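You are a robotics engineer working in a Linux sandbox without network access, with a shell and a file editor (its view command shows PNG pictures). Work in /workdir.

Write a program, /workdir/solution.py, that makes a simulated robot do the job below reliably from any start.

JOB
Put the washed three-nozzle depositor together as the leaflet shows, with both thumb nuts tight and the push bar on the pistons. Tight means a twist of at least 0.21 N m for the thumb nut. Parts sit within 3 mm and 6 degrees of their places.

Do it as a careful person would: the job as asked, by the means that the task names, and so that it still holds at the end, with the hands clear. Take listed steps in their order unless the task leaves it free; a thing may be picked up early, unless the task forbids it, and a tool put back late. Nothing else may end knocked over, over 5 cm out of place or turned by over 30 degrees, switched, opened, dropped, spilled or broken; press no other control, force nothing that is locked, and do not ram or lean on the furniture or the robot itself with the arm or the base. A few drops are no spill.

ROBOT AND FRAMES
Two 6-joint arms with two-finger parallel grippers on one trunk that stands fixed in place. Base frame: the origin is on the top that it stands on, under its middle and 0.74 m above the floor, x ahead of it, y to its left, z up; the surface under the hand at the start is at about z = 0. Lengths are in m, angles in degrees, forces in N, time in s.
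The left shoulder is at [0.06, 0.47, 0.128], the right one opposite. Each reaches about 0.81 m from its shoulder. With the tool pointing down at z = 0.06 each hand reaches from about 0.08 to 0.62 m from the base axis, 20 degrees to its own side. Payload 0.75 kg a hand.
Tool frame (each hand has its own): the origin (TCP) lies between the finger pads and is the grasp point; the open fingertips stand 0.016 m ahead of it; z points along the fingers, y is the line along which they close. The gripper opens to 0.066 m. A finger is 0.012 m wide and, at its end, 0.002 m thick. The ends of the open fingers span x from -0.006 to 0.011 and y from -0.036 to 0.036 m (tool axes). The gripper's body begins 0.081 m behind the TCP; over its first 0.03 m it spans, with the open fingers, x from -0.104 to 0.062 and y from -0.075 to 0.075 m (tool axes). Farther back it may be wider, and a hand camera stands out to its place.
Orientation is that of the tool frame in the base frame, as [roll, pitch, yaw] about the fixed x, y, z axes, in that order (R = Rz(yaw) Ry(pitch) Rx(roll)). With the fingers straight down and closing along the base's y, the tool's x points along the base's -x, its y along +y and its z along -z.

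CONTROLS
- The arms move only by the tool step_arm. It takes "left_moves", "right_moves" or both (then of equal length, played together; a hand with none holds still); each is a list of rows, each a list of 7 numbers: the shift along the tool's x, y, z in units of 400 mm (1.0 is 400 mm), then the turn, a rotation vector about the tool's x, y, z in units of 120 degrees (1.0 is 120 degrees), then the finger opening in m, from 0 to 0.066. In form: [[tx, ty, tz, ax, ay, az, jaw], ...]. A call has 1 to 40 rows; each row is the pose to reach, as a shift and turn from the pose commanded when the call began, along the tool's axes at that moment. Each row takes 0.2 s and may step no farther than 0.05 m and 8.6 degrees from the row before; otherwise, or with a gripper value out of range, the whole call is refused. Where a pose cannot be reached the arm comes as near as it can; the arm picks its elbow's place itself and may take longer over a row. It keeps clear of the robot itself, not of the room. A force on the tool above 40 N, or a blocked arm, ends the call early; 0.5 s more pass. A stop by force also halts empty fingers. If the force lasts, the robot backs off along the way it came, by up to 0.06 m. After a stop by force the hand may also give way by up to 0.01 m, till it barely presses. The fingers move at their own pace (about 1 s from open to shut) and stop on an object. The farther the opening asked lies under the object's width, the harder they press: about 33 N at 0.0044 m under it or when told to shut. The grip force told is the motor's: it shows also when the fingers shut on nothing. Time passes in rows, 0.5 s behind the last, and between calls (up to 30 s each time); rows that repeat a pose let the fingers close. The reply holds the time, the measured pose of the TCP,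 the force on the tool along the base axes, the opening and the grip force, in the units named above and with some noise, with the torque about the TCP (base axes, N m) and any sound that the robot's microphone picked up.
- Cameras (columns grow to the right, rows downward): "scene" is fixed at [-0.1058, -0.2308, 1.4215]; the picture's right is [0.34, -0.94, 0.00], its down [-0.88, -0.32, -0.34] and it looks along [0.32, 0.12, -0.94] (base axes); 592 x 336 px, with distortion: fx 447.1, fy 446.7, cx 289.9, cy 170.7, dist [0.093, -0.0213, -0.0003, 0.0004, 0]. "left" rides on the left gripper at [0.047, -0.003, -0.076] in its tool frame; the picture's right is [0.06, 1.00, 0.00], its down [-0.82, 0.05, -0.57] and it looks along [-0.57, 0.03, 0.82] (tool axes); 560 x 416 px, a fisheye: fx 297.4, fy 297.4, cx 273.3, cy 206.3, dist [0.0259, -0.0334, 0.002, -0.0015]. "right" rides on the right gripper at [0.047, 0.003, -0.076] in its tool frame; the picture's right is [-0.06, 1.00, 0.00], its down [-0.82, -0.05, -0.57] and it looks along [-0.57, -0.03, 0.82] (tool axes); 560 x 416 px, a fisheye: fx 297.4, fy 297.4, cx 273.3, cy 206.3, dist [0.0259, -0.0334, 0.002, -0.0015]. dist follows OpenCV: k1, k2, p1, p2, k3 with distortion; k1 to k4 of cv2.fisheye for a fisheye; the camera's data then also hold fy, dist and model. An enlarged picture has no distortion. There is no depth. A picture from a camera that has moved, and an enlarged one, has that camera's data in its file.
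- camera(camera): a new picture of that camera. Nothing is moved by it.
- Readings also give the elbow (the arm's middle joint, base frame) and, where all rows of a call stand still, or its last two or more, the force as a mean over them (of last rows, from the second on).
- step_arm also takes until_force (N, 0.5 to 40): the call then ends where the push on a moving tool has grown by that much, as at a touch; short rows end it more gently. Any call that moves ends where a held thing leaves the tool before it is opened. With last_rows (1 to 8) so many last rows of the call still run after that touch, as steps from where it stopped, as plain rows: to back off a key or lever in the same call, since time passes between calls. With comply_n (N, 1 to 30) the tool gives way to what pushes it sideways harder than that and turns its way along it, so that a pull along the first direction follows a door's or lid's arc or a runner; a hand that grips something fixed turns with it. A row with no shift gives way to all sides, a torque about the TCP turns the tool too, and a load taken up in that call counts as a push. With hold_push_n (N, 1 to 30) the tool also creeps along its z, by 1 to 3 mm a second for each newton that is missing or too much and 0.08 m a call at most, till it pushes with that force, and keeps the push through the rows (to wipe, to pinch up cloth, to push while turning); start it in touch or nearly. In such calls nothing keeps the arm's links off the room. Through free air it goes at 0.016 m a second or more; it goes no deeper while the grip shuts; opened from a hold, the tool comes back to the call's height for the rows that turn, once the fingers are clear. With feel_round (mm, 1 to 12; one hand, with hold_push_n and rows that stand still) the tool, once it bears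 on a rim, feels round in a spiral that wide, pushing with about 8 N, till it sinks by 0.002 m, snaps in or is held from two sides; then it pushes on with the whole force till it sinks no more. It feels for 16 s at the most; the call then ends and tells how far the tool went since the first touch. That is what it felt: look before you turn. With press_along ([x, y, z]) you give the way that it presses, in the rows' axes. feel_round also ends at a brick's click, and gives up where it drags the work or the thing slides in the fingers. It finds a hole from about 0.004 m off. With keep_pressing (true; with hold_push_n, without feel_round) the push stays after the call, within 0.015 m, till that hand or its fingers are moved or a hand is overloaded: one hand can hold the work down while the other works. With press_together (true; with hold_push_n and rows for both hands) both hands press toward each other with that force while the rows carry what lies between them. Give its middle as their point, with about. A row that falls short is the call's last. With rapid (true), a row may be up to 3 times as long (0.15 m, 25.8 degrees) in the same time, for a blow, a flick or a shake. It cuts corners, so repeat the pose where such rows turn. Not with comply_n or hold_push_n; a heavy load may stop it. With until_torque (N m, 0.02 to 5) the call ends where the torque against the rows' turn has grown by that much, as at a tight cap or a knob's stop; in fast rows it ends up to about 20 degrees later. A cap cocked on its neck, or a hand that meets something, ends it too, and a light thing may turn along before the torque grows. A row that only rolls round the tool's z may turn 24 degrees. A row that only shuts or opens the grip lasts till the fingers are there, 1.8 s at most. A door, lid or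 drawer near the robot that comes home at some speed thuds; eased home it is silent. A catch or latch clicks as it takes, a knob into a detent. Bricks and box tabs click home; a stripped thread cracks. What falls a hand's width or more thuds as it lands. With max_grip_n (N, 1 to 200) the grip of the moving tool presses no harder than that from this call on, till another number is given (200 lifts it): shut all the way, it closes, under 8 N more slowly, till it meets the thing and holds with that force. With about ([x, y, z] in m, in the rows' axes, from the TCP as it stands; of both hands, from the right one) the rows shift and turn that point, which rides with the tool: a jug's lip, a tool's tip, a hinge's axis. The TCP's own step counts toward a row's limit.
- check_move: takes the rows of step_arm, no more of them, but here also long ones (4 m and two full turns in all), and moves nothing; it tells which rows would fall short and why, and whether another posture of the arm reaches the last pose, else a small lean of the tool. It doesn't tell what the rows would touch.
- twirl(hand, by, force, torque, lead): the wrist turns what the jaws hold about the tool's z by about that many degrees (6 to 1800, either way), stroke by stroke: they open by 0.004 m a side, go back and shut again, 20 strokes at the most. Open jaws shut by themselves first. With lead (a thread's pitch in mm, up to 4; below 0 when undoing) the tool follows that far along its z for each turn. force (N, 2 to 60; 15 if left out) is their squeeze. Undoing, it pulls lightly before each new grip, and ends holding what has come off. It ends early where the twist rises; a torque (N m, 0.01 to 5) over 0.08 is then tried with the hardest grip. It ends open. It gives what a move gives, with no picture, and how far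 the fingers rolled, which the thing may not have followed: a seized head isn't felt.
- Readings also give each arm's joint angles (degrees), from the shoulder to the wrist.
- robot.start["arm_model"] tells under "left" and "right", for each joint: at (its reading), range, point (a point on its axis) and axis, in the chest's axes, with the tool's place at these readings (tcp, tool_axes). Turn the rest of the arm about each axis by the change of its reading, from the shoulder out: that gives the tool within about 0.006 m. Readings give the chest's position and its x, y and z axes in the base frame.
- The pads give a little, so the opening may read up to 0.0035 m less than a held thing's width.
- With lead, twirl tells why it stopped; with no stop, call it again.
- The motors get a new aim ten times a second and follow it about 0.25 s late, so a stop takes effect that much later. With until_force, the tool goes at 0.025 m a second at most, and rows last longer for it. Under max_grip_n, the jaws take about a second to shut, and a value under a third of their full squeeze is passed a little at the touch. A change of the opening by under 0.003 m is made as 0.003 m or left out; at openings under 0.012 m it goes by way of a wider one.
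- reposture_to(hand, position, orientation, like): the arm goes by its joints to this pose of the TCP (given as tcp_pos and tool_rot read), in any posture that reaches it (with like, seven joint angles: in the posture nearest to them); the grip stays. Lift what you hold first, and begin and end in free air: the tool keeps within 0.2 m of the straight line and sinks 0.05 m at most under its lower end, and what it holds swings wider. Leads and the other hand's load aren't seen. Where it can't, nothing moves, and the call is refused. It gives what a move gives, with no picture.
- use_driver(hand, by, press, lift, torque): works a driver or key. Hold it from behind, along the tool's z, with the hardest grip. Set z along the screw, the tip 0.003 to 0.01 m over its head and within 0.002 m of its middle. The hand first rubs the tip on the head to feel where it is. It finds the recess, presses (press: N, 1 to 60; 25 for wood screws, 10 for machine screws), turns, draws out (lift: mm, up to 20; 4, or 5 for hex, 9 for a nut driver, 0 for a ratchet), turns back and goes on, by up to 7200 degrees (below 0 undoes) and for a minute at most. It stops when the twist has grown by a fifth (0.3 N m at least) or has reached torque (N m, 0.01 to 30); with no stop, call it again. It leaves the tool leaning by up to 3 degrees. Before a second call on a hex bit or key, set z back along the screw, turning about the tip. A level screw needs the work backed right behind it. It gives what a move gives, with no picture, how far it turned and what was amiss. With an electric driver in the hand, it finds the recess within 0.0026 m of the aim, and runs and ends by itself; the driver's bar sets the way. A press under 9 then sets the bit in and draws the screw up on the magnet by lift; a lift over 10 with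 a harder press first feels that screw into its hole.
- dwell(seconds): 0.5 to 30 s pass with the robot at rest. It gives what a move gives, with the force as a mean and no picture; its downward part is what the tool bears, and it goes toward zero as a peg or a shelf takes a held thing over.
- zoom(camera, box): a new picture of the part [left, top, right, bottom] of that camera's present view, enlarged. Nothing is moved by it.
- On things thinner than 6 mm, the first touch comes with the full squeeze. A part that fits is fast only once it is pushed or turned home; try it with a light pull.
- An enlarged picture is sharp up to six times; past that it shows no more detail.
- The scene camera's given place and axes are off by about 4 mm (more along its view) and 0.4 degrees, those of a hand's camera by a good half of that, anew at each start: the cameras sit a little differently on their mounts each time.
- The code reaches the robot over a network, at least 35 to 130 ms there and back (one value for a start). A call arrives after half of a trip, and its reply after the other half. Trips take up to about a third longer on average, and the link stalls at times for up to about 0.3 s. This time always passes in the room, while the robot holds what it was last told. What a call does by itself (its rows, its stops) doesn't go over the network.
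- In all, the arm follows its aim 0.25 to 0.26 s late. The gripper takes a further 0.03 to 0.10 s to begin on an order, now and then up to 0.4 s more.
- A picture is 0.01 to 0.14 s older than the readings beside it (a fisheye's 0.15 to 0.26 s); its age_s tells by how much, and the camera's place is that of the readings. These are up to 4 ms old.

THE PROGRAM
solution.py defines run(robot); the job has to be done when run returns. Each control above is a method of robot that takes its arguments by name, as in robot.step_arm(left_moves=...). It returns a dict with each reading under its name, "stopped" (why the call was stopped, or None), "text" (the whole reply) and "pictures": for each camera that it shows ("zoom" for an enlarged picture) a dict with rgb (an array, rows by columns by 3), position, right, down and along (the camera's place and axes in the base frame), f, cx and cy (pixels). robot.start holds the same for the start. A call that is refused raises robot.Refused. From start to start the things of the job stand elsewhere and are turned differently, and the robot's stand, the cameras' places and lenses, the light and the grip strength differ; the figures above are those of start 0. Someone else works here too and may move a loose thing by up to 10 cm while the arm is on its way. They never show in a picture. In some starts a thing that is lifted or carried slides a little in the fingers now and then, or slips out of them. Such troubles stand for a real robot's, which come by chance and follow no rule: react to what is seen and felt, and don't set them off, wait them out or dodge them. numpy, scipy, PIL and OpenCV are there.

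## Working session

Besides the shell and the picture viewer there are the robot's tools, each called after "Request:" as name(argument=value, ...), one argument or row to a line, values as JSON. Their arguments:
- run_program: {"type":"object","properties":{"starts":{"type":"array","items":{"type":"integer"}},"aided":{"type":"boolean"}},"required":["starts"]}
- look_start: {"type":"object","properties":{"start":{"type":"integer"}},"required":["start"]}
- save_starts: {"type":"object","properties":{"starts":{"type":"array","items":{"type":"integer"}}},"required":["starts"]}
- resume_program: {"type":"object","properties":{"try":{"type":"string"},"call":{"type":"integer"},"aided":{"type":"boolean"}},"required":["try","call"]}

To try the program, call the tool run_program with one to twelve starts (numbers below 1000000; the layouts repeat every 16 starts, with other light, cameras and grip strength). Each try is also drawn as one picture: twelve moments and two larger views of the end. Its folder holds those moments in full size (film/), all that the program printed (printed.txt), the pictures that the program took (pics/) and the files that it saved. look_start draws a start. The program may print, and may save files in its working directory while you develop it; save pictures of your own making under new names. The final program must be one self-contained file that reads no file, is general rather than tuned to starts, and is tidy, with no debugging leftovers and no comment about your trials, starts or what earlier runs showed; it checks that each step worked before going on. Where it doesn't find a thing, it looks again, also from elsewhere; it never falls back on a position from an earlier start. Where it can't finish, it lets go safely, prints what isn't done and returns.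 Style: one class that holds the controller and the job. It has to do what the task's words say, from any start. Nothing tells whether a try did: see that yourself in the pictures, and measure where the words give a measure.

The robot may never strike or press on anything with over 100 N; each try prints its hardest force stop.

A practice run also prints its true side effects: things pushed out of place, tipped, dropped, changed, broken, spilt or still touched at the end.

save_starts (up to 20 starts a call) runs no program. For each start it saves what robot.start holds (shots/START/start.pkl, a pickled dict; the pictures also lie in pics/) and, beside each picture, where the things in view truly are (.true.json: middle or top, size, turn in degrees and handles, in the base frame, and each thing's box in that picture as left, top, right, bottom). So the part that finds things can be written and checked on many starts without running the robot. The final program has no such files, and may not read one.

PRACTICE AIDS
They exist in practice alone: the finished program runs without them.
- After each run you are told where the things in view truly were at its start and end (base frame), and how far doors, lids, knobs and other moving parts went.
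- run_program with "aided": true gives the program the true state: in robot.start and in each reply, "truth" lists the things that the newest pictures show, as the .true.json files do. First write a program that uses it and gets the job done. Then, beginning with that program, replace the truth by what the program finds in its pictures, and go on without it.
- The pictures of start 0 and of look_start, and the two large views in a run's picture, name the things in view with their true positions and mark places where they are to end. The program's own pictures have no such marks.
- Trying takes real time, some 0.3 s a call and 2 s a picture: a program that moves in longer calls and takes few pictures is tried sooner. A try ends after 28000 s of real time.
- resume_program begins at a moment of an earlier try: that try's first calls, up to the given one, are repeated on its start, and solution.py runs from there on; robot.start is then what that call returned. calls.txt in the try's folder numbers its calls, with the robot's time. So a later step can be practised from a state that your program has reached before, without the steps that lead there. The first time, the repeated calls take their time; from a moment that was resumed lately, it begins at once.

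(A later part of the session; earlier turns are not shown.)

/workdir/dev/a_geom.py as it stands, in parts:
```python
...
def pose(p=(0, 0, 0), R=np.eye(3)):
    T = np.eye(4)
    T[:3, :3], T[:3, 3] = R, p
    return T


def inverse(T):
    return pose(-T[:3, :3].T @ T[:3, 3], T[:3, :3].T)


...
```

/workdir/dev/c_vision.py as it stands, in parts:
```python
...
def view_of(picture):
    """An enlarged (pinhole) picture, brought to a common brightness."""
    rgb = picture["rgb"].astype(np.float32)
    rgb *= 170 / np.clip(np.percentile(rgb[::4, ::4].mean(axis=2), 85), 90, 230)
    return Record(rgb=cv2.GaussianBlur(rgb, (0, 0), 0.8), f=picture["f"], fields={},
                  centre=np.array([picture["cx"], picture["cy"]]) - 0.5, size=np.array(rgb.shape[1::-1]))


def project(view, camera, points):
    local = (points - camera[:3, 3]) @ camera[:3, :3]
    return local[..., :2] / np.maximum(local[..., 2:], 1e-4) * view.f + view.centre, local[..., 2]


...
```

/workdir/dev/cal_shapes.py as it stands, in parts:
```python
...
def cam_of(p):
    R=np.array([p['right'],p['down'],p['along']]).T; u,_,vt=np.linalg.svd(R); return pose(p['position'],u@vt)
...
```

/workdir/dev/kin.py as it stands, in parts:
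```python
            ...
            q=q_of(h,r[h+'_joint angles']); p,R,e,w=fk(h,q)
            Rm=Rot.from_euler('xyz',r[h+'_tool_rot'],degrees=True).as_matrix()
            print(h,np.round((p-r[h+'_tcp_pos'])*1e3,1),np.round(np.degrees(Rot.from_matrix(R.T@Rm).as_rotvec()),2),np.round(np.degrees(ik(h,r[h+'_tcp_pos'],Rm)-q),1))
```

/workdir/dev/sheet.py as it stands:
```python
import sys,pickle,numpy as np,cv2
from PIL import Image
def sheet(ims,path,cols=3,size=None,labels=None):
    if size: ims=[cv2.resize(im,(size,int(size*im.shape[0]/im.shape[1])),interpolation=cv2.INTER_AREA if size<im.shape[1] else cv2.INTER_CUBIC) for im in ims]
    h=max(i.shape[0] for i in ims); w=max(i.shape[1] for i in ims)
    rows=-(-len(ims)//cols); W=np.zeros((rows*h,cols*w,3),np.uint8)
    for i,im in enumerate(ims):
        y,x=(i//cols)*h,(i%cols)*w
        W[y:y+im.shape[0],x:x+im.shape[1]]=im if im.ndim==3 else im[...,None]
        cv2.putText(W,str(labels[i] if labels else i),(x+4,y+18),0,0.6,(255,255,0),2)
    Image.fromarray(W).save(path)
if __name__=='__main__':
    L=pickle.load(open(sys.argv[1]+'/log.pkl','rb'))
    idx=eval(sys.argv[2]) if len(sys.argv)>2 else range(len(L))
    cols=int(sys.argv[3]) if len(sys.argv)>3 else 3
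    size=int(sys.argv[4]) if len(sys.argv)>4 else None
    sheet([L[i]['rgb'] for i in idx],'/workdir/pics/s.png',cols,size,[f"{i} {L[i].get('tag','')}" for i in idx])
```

View /workdir/start0/pics/000_scene.png

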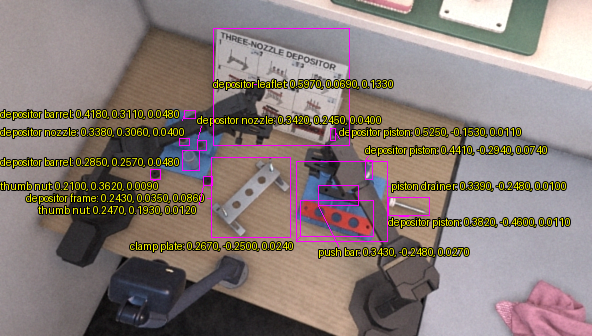

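```bash
cd /workdir; python3 - <<'E'
import pickle,numpy as np
L=pickle.load(open('runs/006_start2/log.pkl','rb'))
for i,p in enumerate(L[:32]): print(i,p['cam'],p['tag'],p['rgb'].shape,round(p['f'],1),round(p['cx'],1),round(p['cy'],1),p['read'][p['cam']+'_width'])
E
python3 dev/sheet.py runs/006_start2 "[0,1,4,5,8,9]" 3 420; cat tab.py
```

```text
0 left jaw (560, 560, 3) 194.5 280.6 227.8 0.066
1 left jawz (560, 560, 3) 549.3 280.6 384.1 0.066
2 left jaw (560, 560, 3) 194.5 280.6 227.8 0.05
3 left jawz (560, 560, 3) 549.3 280.6 384.1 0.05
4 left jaw (560, 560, 3) 194.5 280.6 227.8 0.03
5 left jawz (560, 560, 3) 549.3 280.6 384.1 0.03
6 left jaw (560, 560, 3) 194.5 280.6 227.8 0.012
7 left jawz (560, 560, 3) 549.3 280.6 384.1 0.012
8 left jaw (560, 560, 3) 194.5 280.6 227.8 0.0
9 left jawz (560, 560, 3) 549.3 280.6 384.1 0.0
10 left same (560, 560, 3) 275.3 280.5 373.0 0.066
11 left same (560, 560, 3) 275.3 280.5 373.0 0.066
12 left same (560, 560, 3) 275.3 280.5 373.0 0.066
13 left same (560, 560, 3) 275.3 280.5 373.0 0.066
14 left pose (560, 560, 3) 275.3 280.5 373.0 0.066
15 left pose (560, 560, 3) 275.3 280.5 373.0 0.066
16 left pose (560, 560, 3) 275.3 280.5 373.0 0.066
17 left pose (560, 560, 3) 275.3 280.5 373.0 0.066
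18 left pose (560, 560, 3) 275.3 280.5 373.0 0.066
19 left pose (560, 560, 3) 275.3 280.5 373.0 0.066
20 left pose (560, 560, 3) 275.3 280.5 373.0 0.066
21 left pose (560, 560, 3) 275.3 280.5 373.0 0.066
22 left pose (560, 560, 3) 275.3 280.5 373.0 0.066
23 left pose (560, 560, 3) 275.3 280.5 373.0 0.066
24 left pose (560, 560, 3) 275.3 280.5 373.0 0.066
25 left pose (560, 560, 3) 275.3 280.5 373.0 0.066
26 left pose (560, 560, 3) 275.3 280.5 373.0 0.066
27 left pose (560, 560, 3) 275.3 280.5 373.0 0.066
28 left pose (560, 560, 3) 275.3 280.5 373.0 0.066
29 left pose (560, 560, 3) 275.3 280.5 373.0 0.066
30 right jaw (560, 560, 3) 194.5 280.6 227.8 0.066
31 right jawz (560, 560, 3) 549.3 280.6 384.1 0.066
import json,pickle,sys
for s in range(16):
    th={}
    for c in ['scene','left','right']:
        for t in json.load(open(f'shots/{s}/pics/000_{c}.true.json'))['things']:
            th[(t['name'],tuple(t['centre']))]=t
    d=pickle.load(open(f'shots/{s}/start.pkl','rb'))
    print('---',s,d['left_tcp_pos'],d['right_tcp_pos'],'chest',d['chest position'],d['chest axes'][0], 'cam',d['pictures']['scene']['position'], d['arm_model']['left']['point'][1], d['arm_model']['right']['point'][1], d['pictures']['left']['rgb'].shape, d['pictures']['left']['f'], d['pictures']['scene']['rgb'].shape)
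    for k in sorted(th):
        t=th[k]
        print('  ',t['name'],t['centre'],t['size'],t['yaw'],t['tilt'],t['foot_top_z'], {a:b for a,b in t.items() if a not in('name','centre','size','yaw','tilt','foot_top_z','box')} or '')
```

View /workdir/pics/s.png

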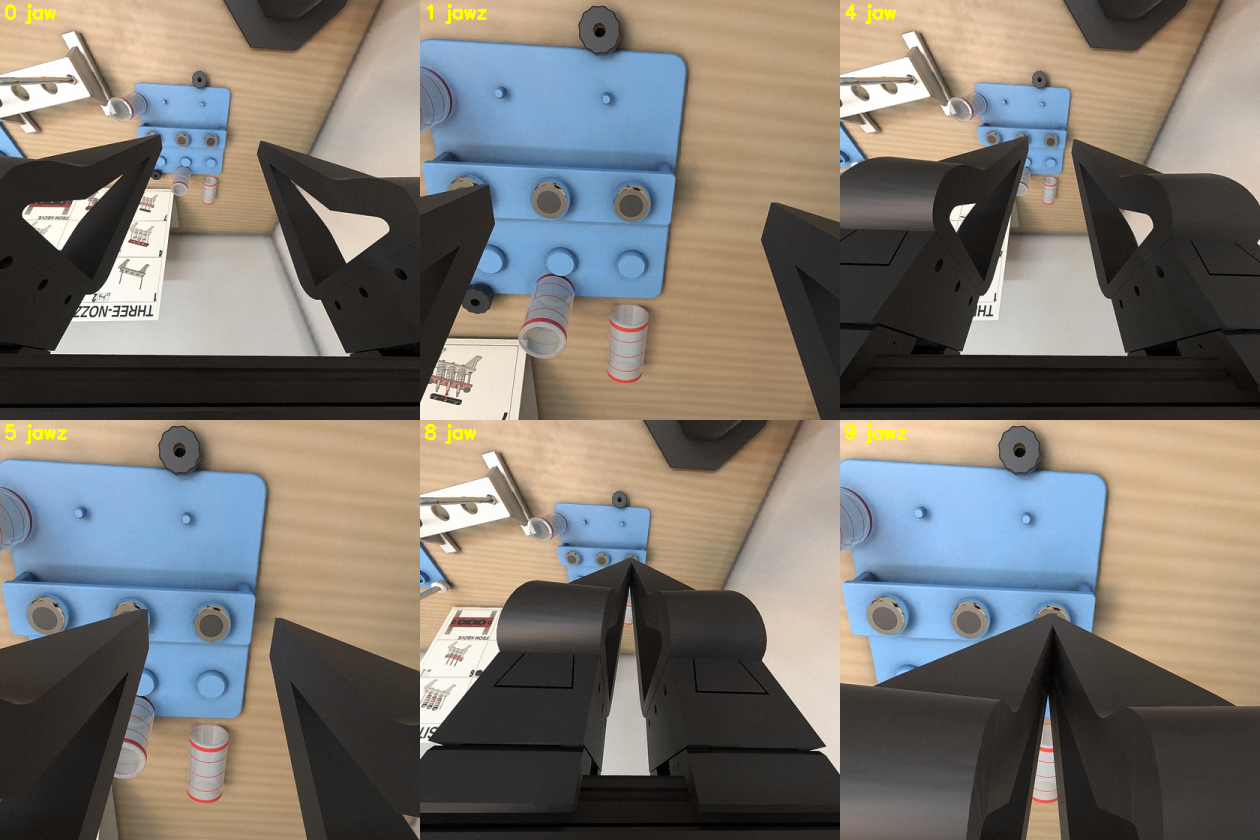

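```bash
cd /workdir; cat > dev/fing.py <<'E'
exec(open('/workdir/dev/cal_shapes.py').read())
import pickle
L=pickle.load(open('runs/006_start2/log.pkl','rb'))
def tcp(p): return pose(p['read'][p['cam']+'_tcp_pos'],Rotation.from_euler('xyz',p['read'][p['cam']+'_tool_rot'],degrees=True).as_matrix())
ims=[]
for i in (0,2,4,6,8):
    p=L[i]; C=inverse(tcp(p))@cam_of(p); v=view_of(p)
    if i==0: print(C.round(4))
    # rectified: columns tan along y, rows angle about y
    ang=np.radians(np.linspace(-15,-100,680)); t=np.linspace(-1.6,1.6,1280)
    d=np.stack(np.broadcast_arrays(np.sin(ang)[:,None],t[None],np.cos(ang)[:,None]),-1)
    uv=project(v,C,C[:3,3]+d)[0].astype(np.float32)
    im=cv2.remap(p['rgb'],uv,None,cv2.INTER_CUBIC); im=(255*(im/255.)**0.5).astype(np.uint8); ims.append(im)
    cv2.imwrite(f'pics/r{i}.png',im[...,::-1])
def grid(im):
    im=im.copy()
    for x in range(0,1280,100): cv2.line(im,(x,0),(x,680),(0,255,255),1); cv2.putText(im,str(x),(x+2,12),0,0.4,(255,0,0))
    for y in range(0,680,100): cv2.line(im,(0,y),(1280,y),(0,255,255),1); cv2.putText(im,str(y),(2,y+12),0,0.4,(255,0,0))
    return im
cv2.imwrite('pics/s.png',np.vstack([grid(ims[0]),grid(ims[3])])[...,::-1])
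E
python3 dev/fing.py
```

```text
[[ 0.0597 -0.8165 -0.5743  0.0475]
 [ 0.9982  0.0495  0.0334 -0.0028]
 [ 0.0012 -0.5753  0.818  -0.0755]
 [ 0.      0.      0.      1.    ]]
```

View /workdir/pics/s.png

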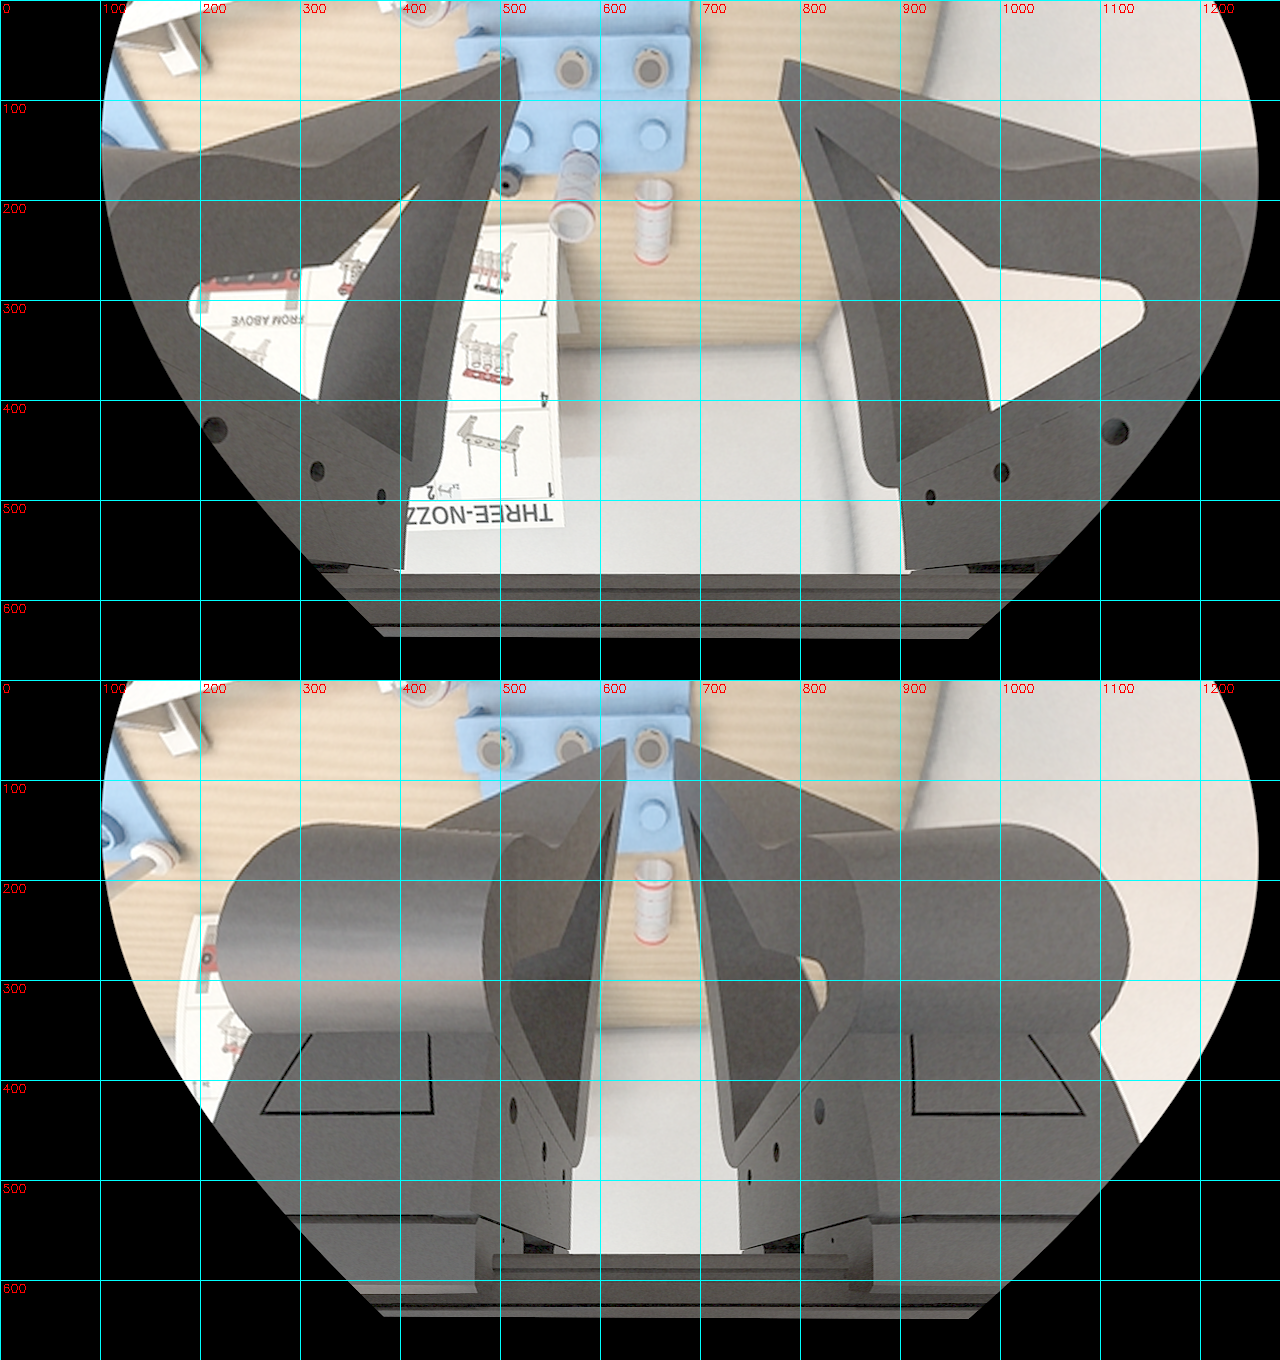

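```bash
cd /workdir
python3 - <<'E'
import pickle
L=pickle.load(open('runs/006_start2/log.pkl','rb'))
for t in L[15]['truth']: print(t)
print(L[15]['read'])
E
cat dev/cal3.py; cat dev/cal6.py
```

```text
{'name': 'depositor frame', 'centre': [0.253, 0.025, 0.086], 'size': [0.232, 0.14, 0.171], 'yaw': -76.0, 'tilt': 0, 'foot_top_z': [0.0, 0.171]}
{'name': 'depositor nozzle', 'centre': [0.328, 0.362, 0.04], 'size': [0.03, 0.03, 0.044], 'yaw': -90.0, 'tilt': 0, 'foot_top_z': [0.018, 0.062]}
{'name': 'depositor barrel', 'centre': [0.502, 0.367, 0.019], 'size': [0.04, 0.04, 0.08], 'yaw': -91.0, 'tilt': 90, 'foot_top_z': [-0.005, 0.044]}
{'name': 'depositor piston', 'centre': [0.439, -0.135, 0.074], 'size': [0.03, 0.03, 0.132], 'yaw': -77.0, 'tilt': 0, 'foot_top_z': [0.008, 0.14]}
{'name': 'depositor nozzle', 'centre': [0.328, 0.3, 0.04], 'size': [0.03, 0.03, 0.044], 'yaw': -90.0, 'tilt': 0, 'foot_top_z': [0.018, 0.062]}
{'name': 'depositor barrel', 'centre': [0.442, 0.292, 0.048], 'size': [0.04, 0.04, 0.08], 'yaw': 24.0, 'tilt': 0, 'foot_top_z': [0.008, 0.088]}
{'name': 'depositor piston', 'centre': [0.383, -0.466, 0.011], 'size': [0.03, 0.03, 0.132], 'yaw': -8.0, 'tilt': 95, 'foot_top_z': [-0.015, 0.037]}
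{'name': 'depositor nozzle', 'centre': [0.328, 0.238, 0.04], 'size': [0.03, 0.03, 0.044], 'yaw': -90.0, 'tilt': 0, 'foot_top_z': [0.018, 0.062]}
{'name': 'depositor barrel', 'centre': [0.268, 0.202, 0.048], 'size': [0.04, 0.04, 0.08], 'yaw': 59.0, 'tilt': 0, 'foot_top_z': [0.008, 0.088]}
{'name': 'depositor piston', 'centre': [0.439, -0.363, 0.074], 'size': [0.03, 0.03, 0.132], 'yaw': -164.0, 'tilt': 0, 'foot_top_z': [0.008, 0.14]}
{'name': 'clamp plate', 'centre': [0.268, -0.25, 0.024], 'size': [0.232, 0.052, 0.008], 'yaw': -90.0, 'tilt': 0, 'foot_top_z': [0.02, 0.028]}
{'name': 'push bar', 'centre': [0.344, -0.25, 0.027], 'size': [0.164, 0.028, 0.014], 'yaw': -90.0, 'tilt': 0, 'foot_top_z': [0.02, 0.034]}
{'name': 'thumb nut', 'centre': [0.219, 0.334, 0.01], 'size': [0.03, 0.03, 0.017], 'yaw': 109.0, 'tilt': 10, 'foot_top_z': [-0.002, 0.021]}
{'name': 'thumb nut', 'centre': [0.449, 0.217, 0.017], 'size': [0.03, 0.03, 0.017], 'yaw': -92.0, 'tilt': 0, 'foot_top_z': [0.008, 0.025]}
{'name': 'piston drainer', 'centre': [0.34, -0.25, 0.01], 'size': [0.25, 0.22, 0.02], 'yaw': -90.0, 'tilt': 0, 'foot_top_z': [0.0, 0.02]}
{'name': 'barrel drainer', 'centre': [0.34, 0.3, 0.024], 'size': [0.2, 0.22, 0.048], 'yaw': -90.0, 'tilt': 0, 'foot_top_z': [0.0, 0.048]}
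{'stopped': None, 'clock': 28.0, 'left_tcp_pos': [0.2174, 0.0425, 0.2339], 'left_tool_rot': [178.9, -0.4, -158.0], 'left_force': [-7.2, 19.1, -10.0], 'left_ft_torque': [-0.37, -0.1, -0.07], 'left_width': 0.066, 'left_grip_force': 0.0, 'left_joint angles': [69.5, 20.9, 0.0, 60.2, 0.5, 100.0, 91.6], 'left_elbow': [0.117, 0.317, 0.3869], 'right_tcp_pos': [0.2499, -0.3512, 0.2787], 'right_tool_rot': [179.8, -0.2, 180.0], 'right_force': [7.3, 6.4, 6.5], 'right_ft_torque': [-0.11, -0.11, -0.06], 'right_width': 0.066, 'right_grip_force': 0.1, 'right_joint angles': [31.8, -24.7, 0.0, 104.5, 0.3, 100.3, 31.7], 'right_elbow': [0.0, -0.5069, 0.426], "left joints allow a turn about the tool's z of": [260.0, -80.0], 'chest position': [0.0, 0.0001, 0.128], 'chest axes': [[1.0, 0.0, 0.0], [0.0, 1.0, 0.0], [0.0, 0.0, 1.0]]}
from cal_shapes import *
import pickle
def reg(A,B,mode=cv2.MOTION_AFFINE):
    k=A['f']/B['f']
    M=np.array([[k,0,A['cx']-.5-k*(B['cx']-.5)],[0,k,A['cy']-.5-k*(B['cy']-.5)]])
    g=lambda p:cv2.cvtColor(p['rgb'],cv2.COLOR_RGB2GRAY).astype(np.float32)
    W=cv2.warpAffine(g(A),M,(560,560),flags=cv2.INTER_CUBIC|cv2.WARP_INVERSE_MAP,borderMode=cv2.BORDER_REPLICATE)
    Bb=cv2.GaussianBlur(g(B),(0,0),0.6/k)
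    mask=cv2.erode(cv2.warpAffine(np.ones((560,560),np.uint8),M,(560,560),flags=cv2.WARP_INVERSE_MAP),np.ones((15,15)))
    cc,w=cv2.findTransformECC(Bb,W,np.eye(2,3,dtype=np.float32),mode,(3,100,1e-6),mask,5)
    c=w@[280,280,1]-280
    return round(A['f']),round(B['f']),round(cc,3),'mrad',(c/B['f']*1e3).round(2).tolist(),'lin%',((w[:,:2]-np.eye(2))*100).round(2).ravel().tolist(),'centre',round((280-B['cx'])/B['f'],2),round((280-B['cy'])/B['f'],2)
for s in (2,7,12):
    L=pickle.load(open(f'/workdir/runs/006_start{s}/log.pkl','rb'))
    for i in (0,30):
        print(s,L[i]['cam'],*reg(L[i],L[i+1])); print('   ',*reg(L[i+10],L[i+1]))
L=pickle.load(open('/workdir/runs/005_start2/log.pkl','rb'))
for a,b in ((3,4),(6,7),(27,28),(30,31),(33,34),(33,35)): print(*reg(L[a],L[b]))
from cal_shapes import *
import pickle
for s in (2,7,12):
    L=pickle.load(open(f'/workdir/runs/006_start{s}/log.pkl','rb'))
    for h in('left','right'):
        P=[p for p in L if p['tag']=='same' and p['cam']==h]
        g=lambda p:cv2.cvtColor(p['rgb'],cv2.COLOR_RGB2GRAY).astype(np.float32)
        out=[]
        for p in P[1:]:
            for name,(a,b,c,e) in (('bg',(100,280,100,460)),('fin',(290,420,120,440))):
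                A,B=g(P[0])[a:b,c:e],g(p)[a:b,c:e]
                if name=='fin': A,B=np.minimum(A,70),np.minimum(B,70)
                cc,w=cv2.findTransformECC(A,B,np.eye(2,3,dtype=np.float32),cv2.MOTION_TRANSLATION,(3,100,1e-6),None,5)
                out.append((name,w[:,2].round(2).tolist()))
        print(s,h,[(n,[round(x,2) for x in v]) for n,v in out])
```

```bash
cd /workdir; python3 - <<'E'
import pickle,json,cv2,numpy as np,sys
sys.path.insert(0,'dev')
from sheet import sheet
ims=[cv2.imread(f'shots/{s}/pics/000_scene.png')[...,::-1] for s in range(16)]
im=np.vstack([np.hstack([cv2.resize(i,(370,210),interpolation=cv2.INTER_AREA) for i in ims[r*4:r*4+4]]) for r in range(4)])
cv2.imwrite('pics/s.png',im[...,::-1])
for s in (0,2,6,13):
    for c in ('scene','left','right'):
        t=[t for t in json.load(open(f'shots/{s}/pics/000_{c}.true.json'))['things'] if 'leaf' in t['name']]
        if t: print(s,t[0]); break
E
```

```text
0 {'name': 'depositor leaflet', 'centre': [0.597, 0.069, 0.133], 'size': [0.42, 0.193, 0.265], 'yaw': -89.0, 'tilt': 0, 'foot_top_z': [0.0, 0.265], 'box': [213, 28, 349, 145]}
2 {'name': 'depositor leaflet', 'centre': [0.611, 0.051, 0.133], 'size': [0.42, 0.193, 0.265], 'yaw': -89.0, 'tilt': 0, 'foot_top_z': [0.0, 0.265], 'box': [210, -1, 383, 152]}
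6 {'name': 'depositor leaflet', 'centre': [0.604, 0.032, 0.133], 'size': [0.42, 0.193, 0.265], 'yaw': -92.0, 'tilt': 0, 'foot_top_z': [0.0, 0.265], 'box': [285, 71, 385, 189]}
```

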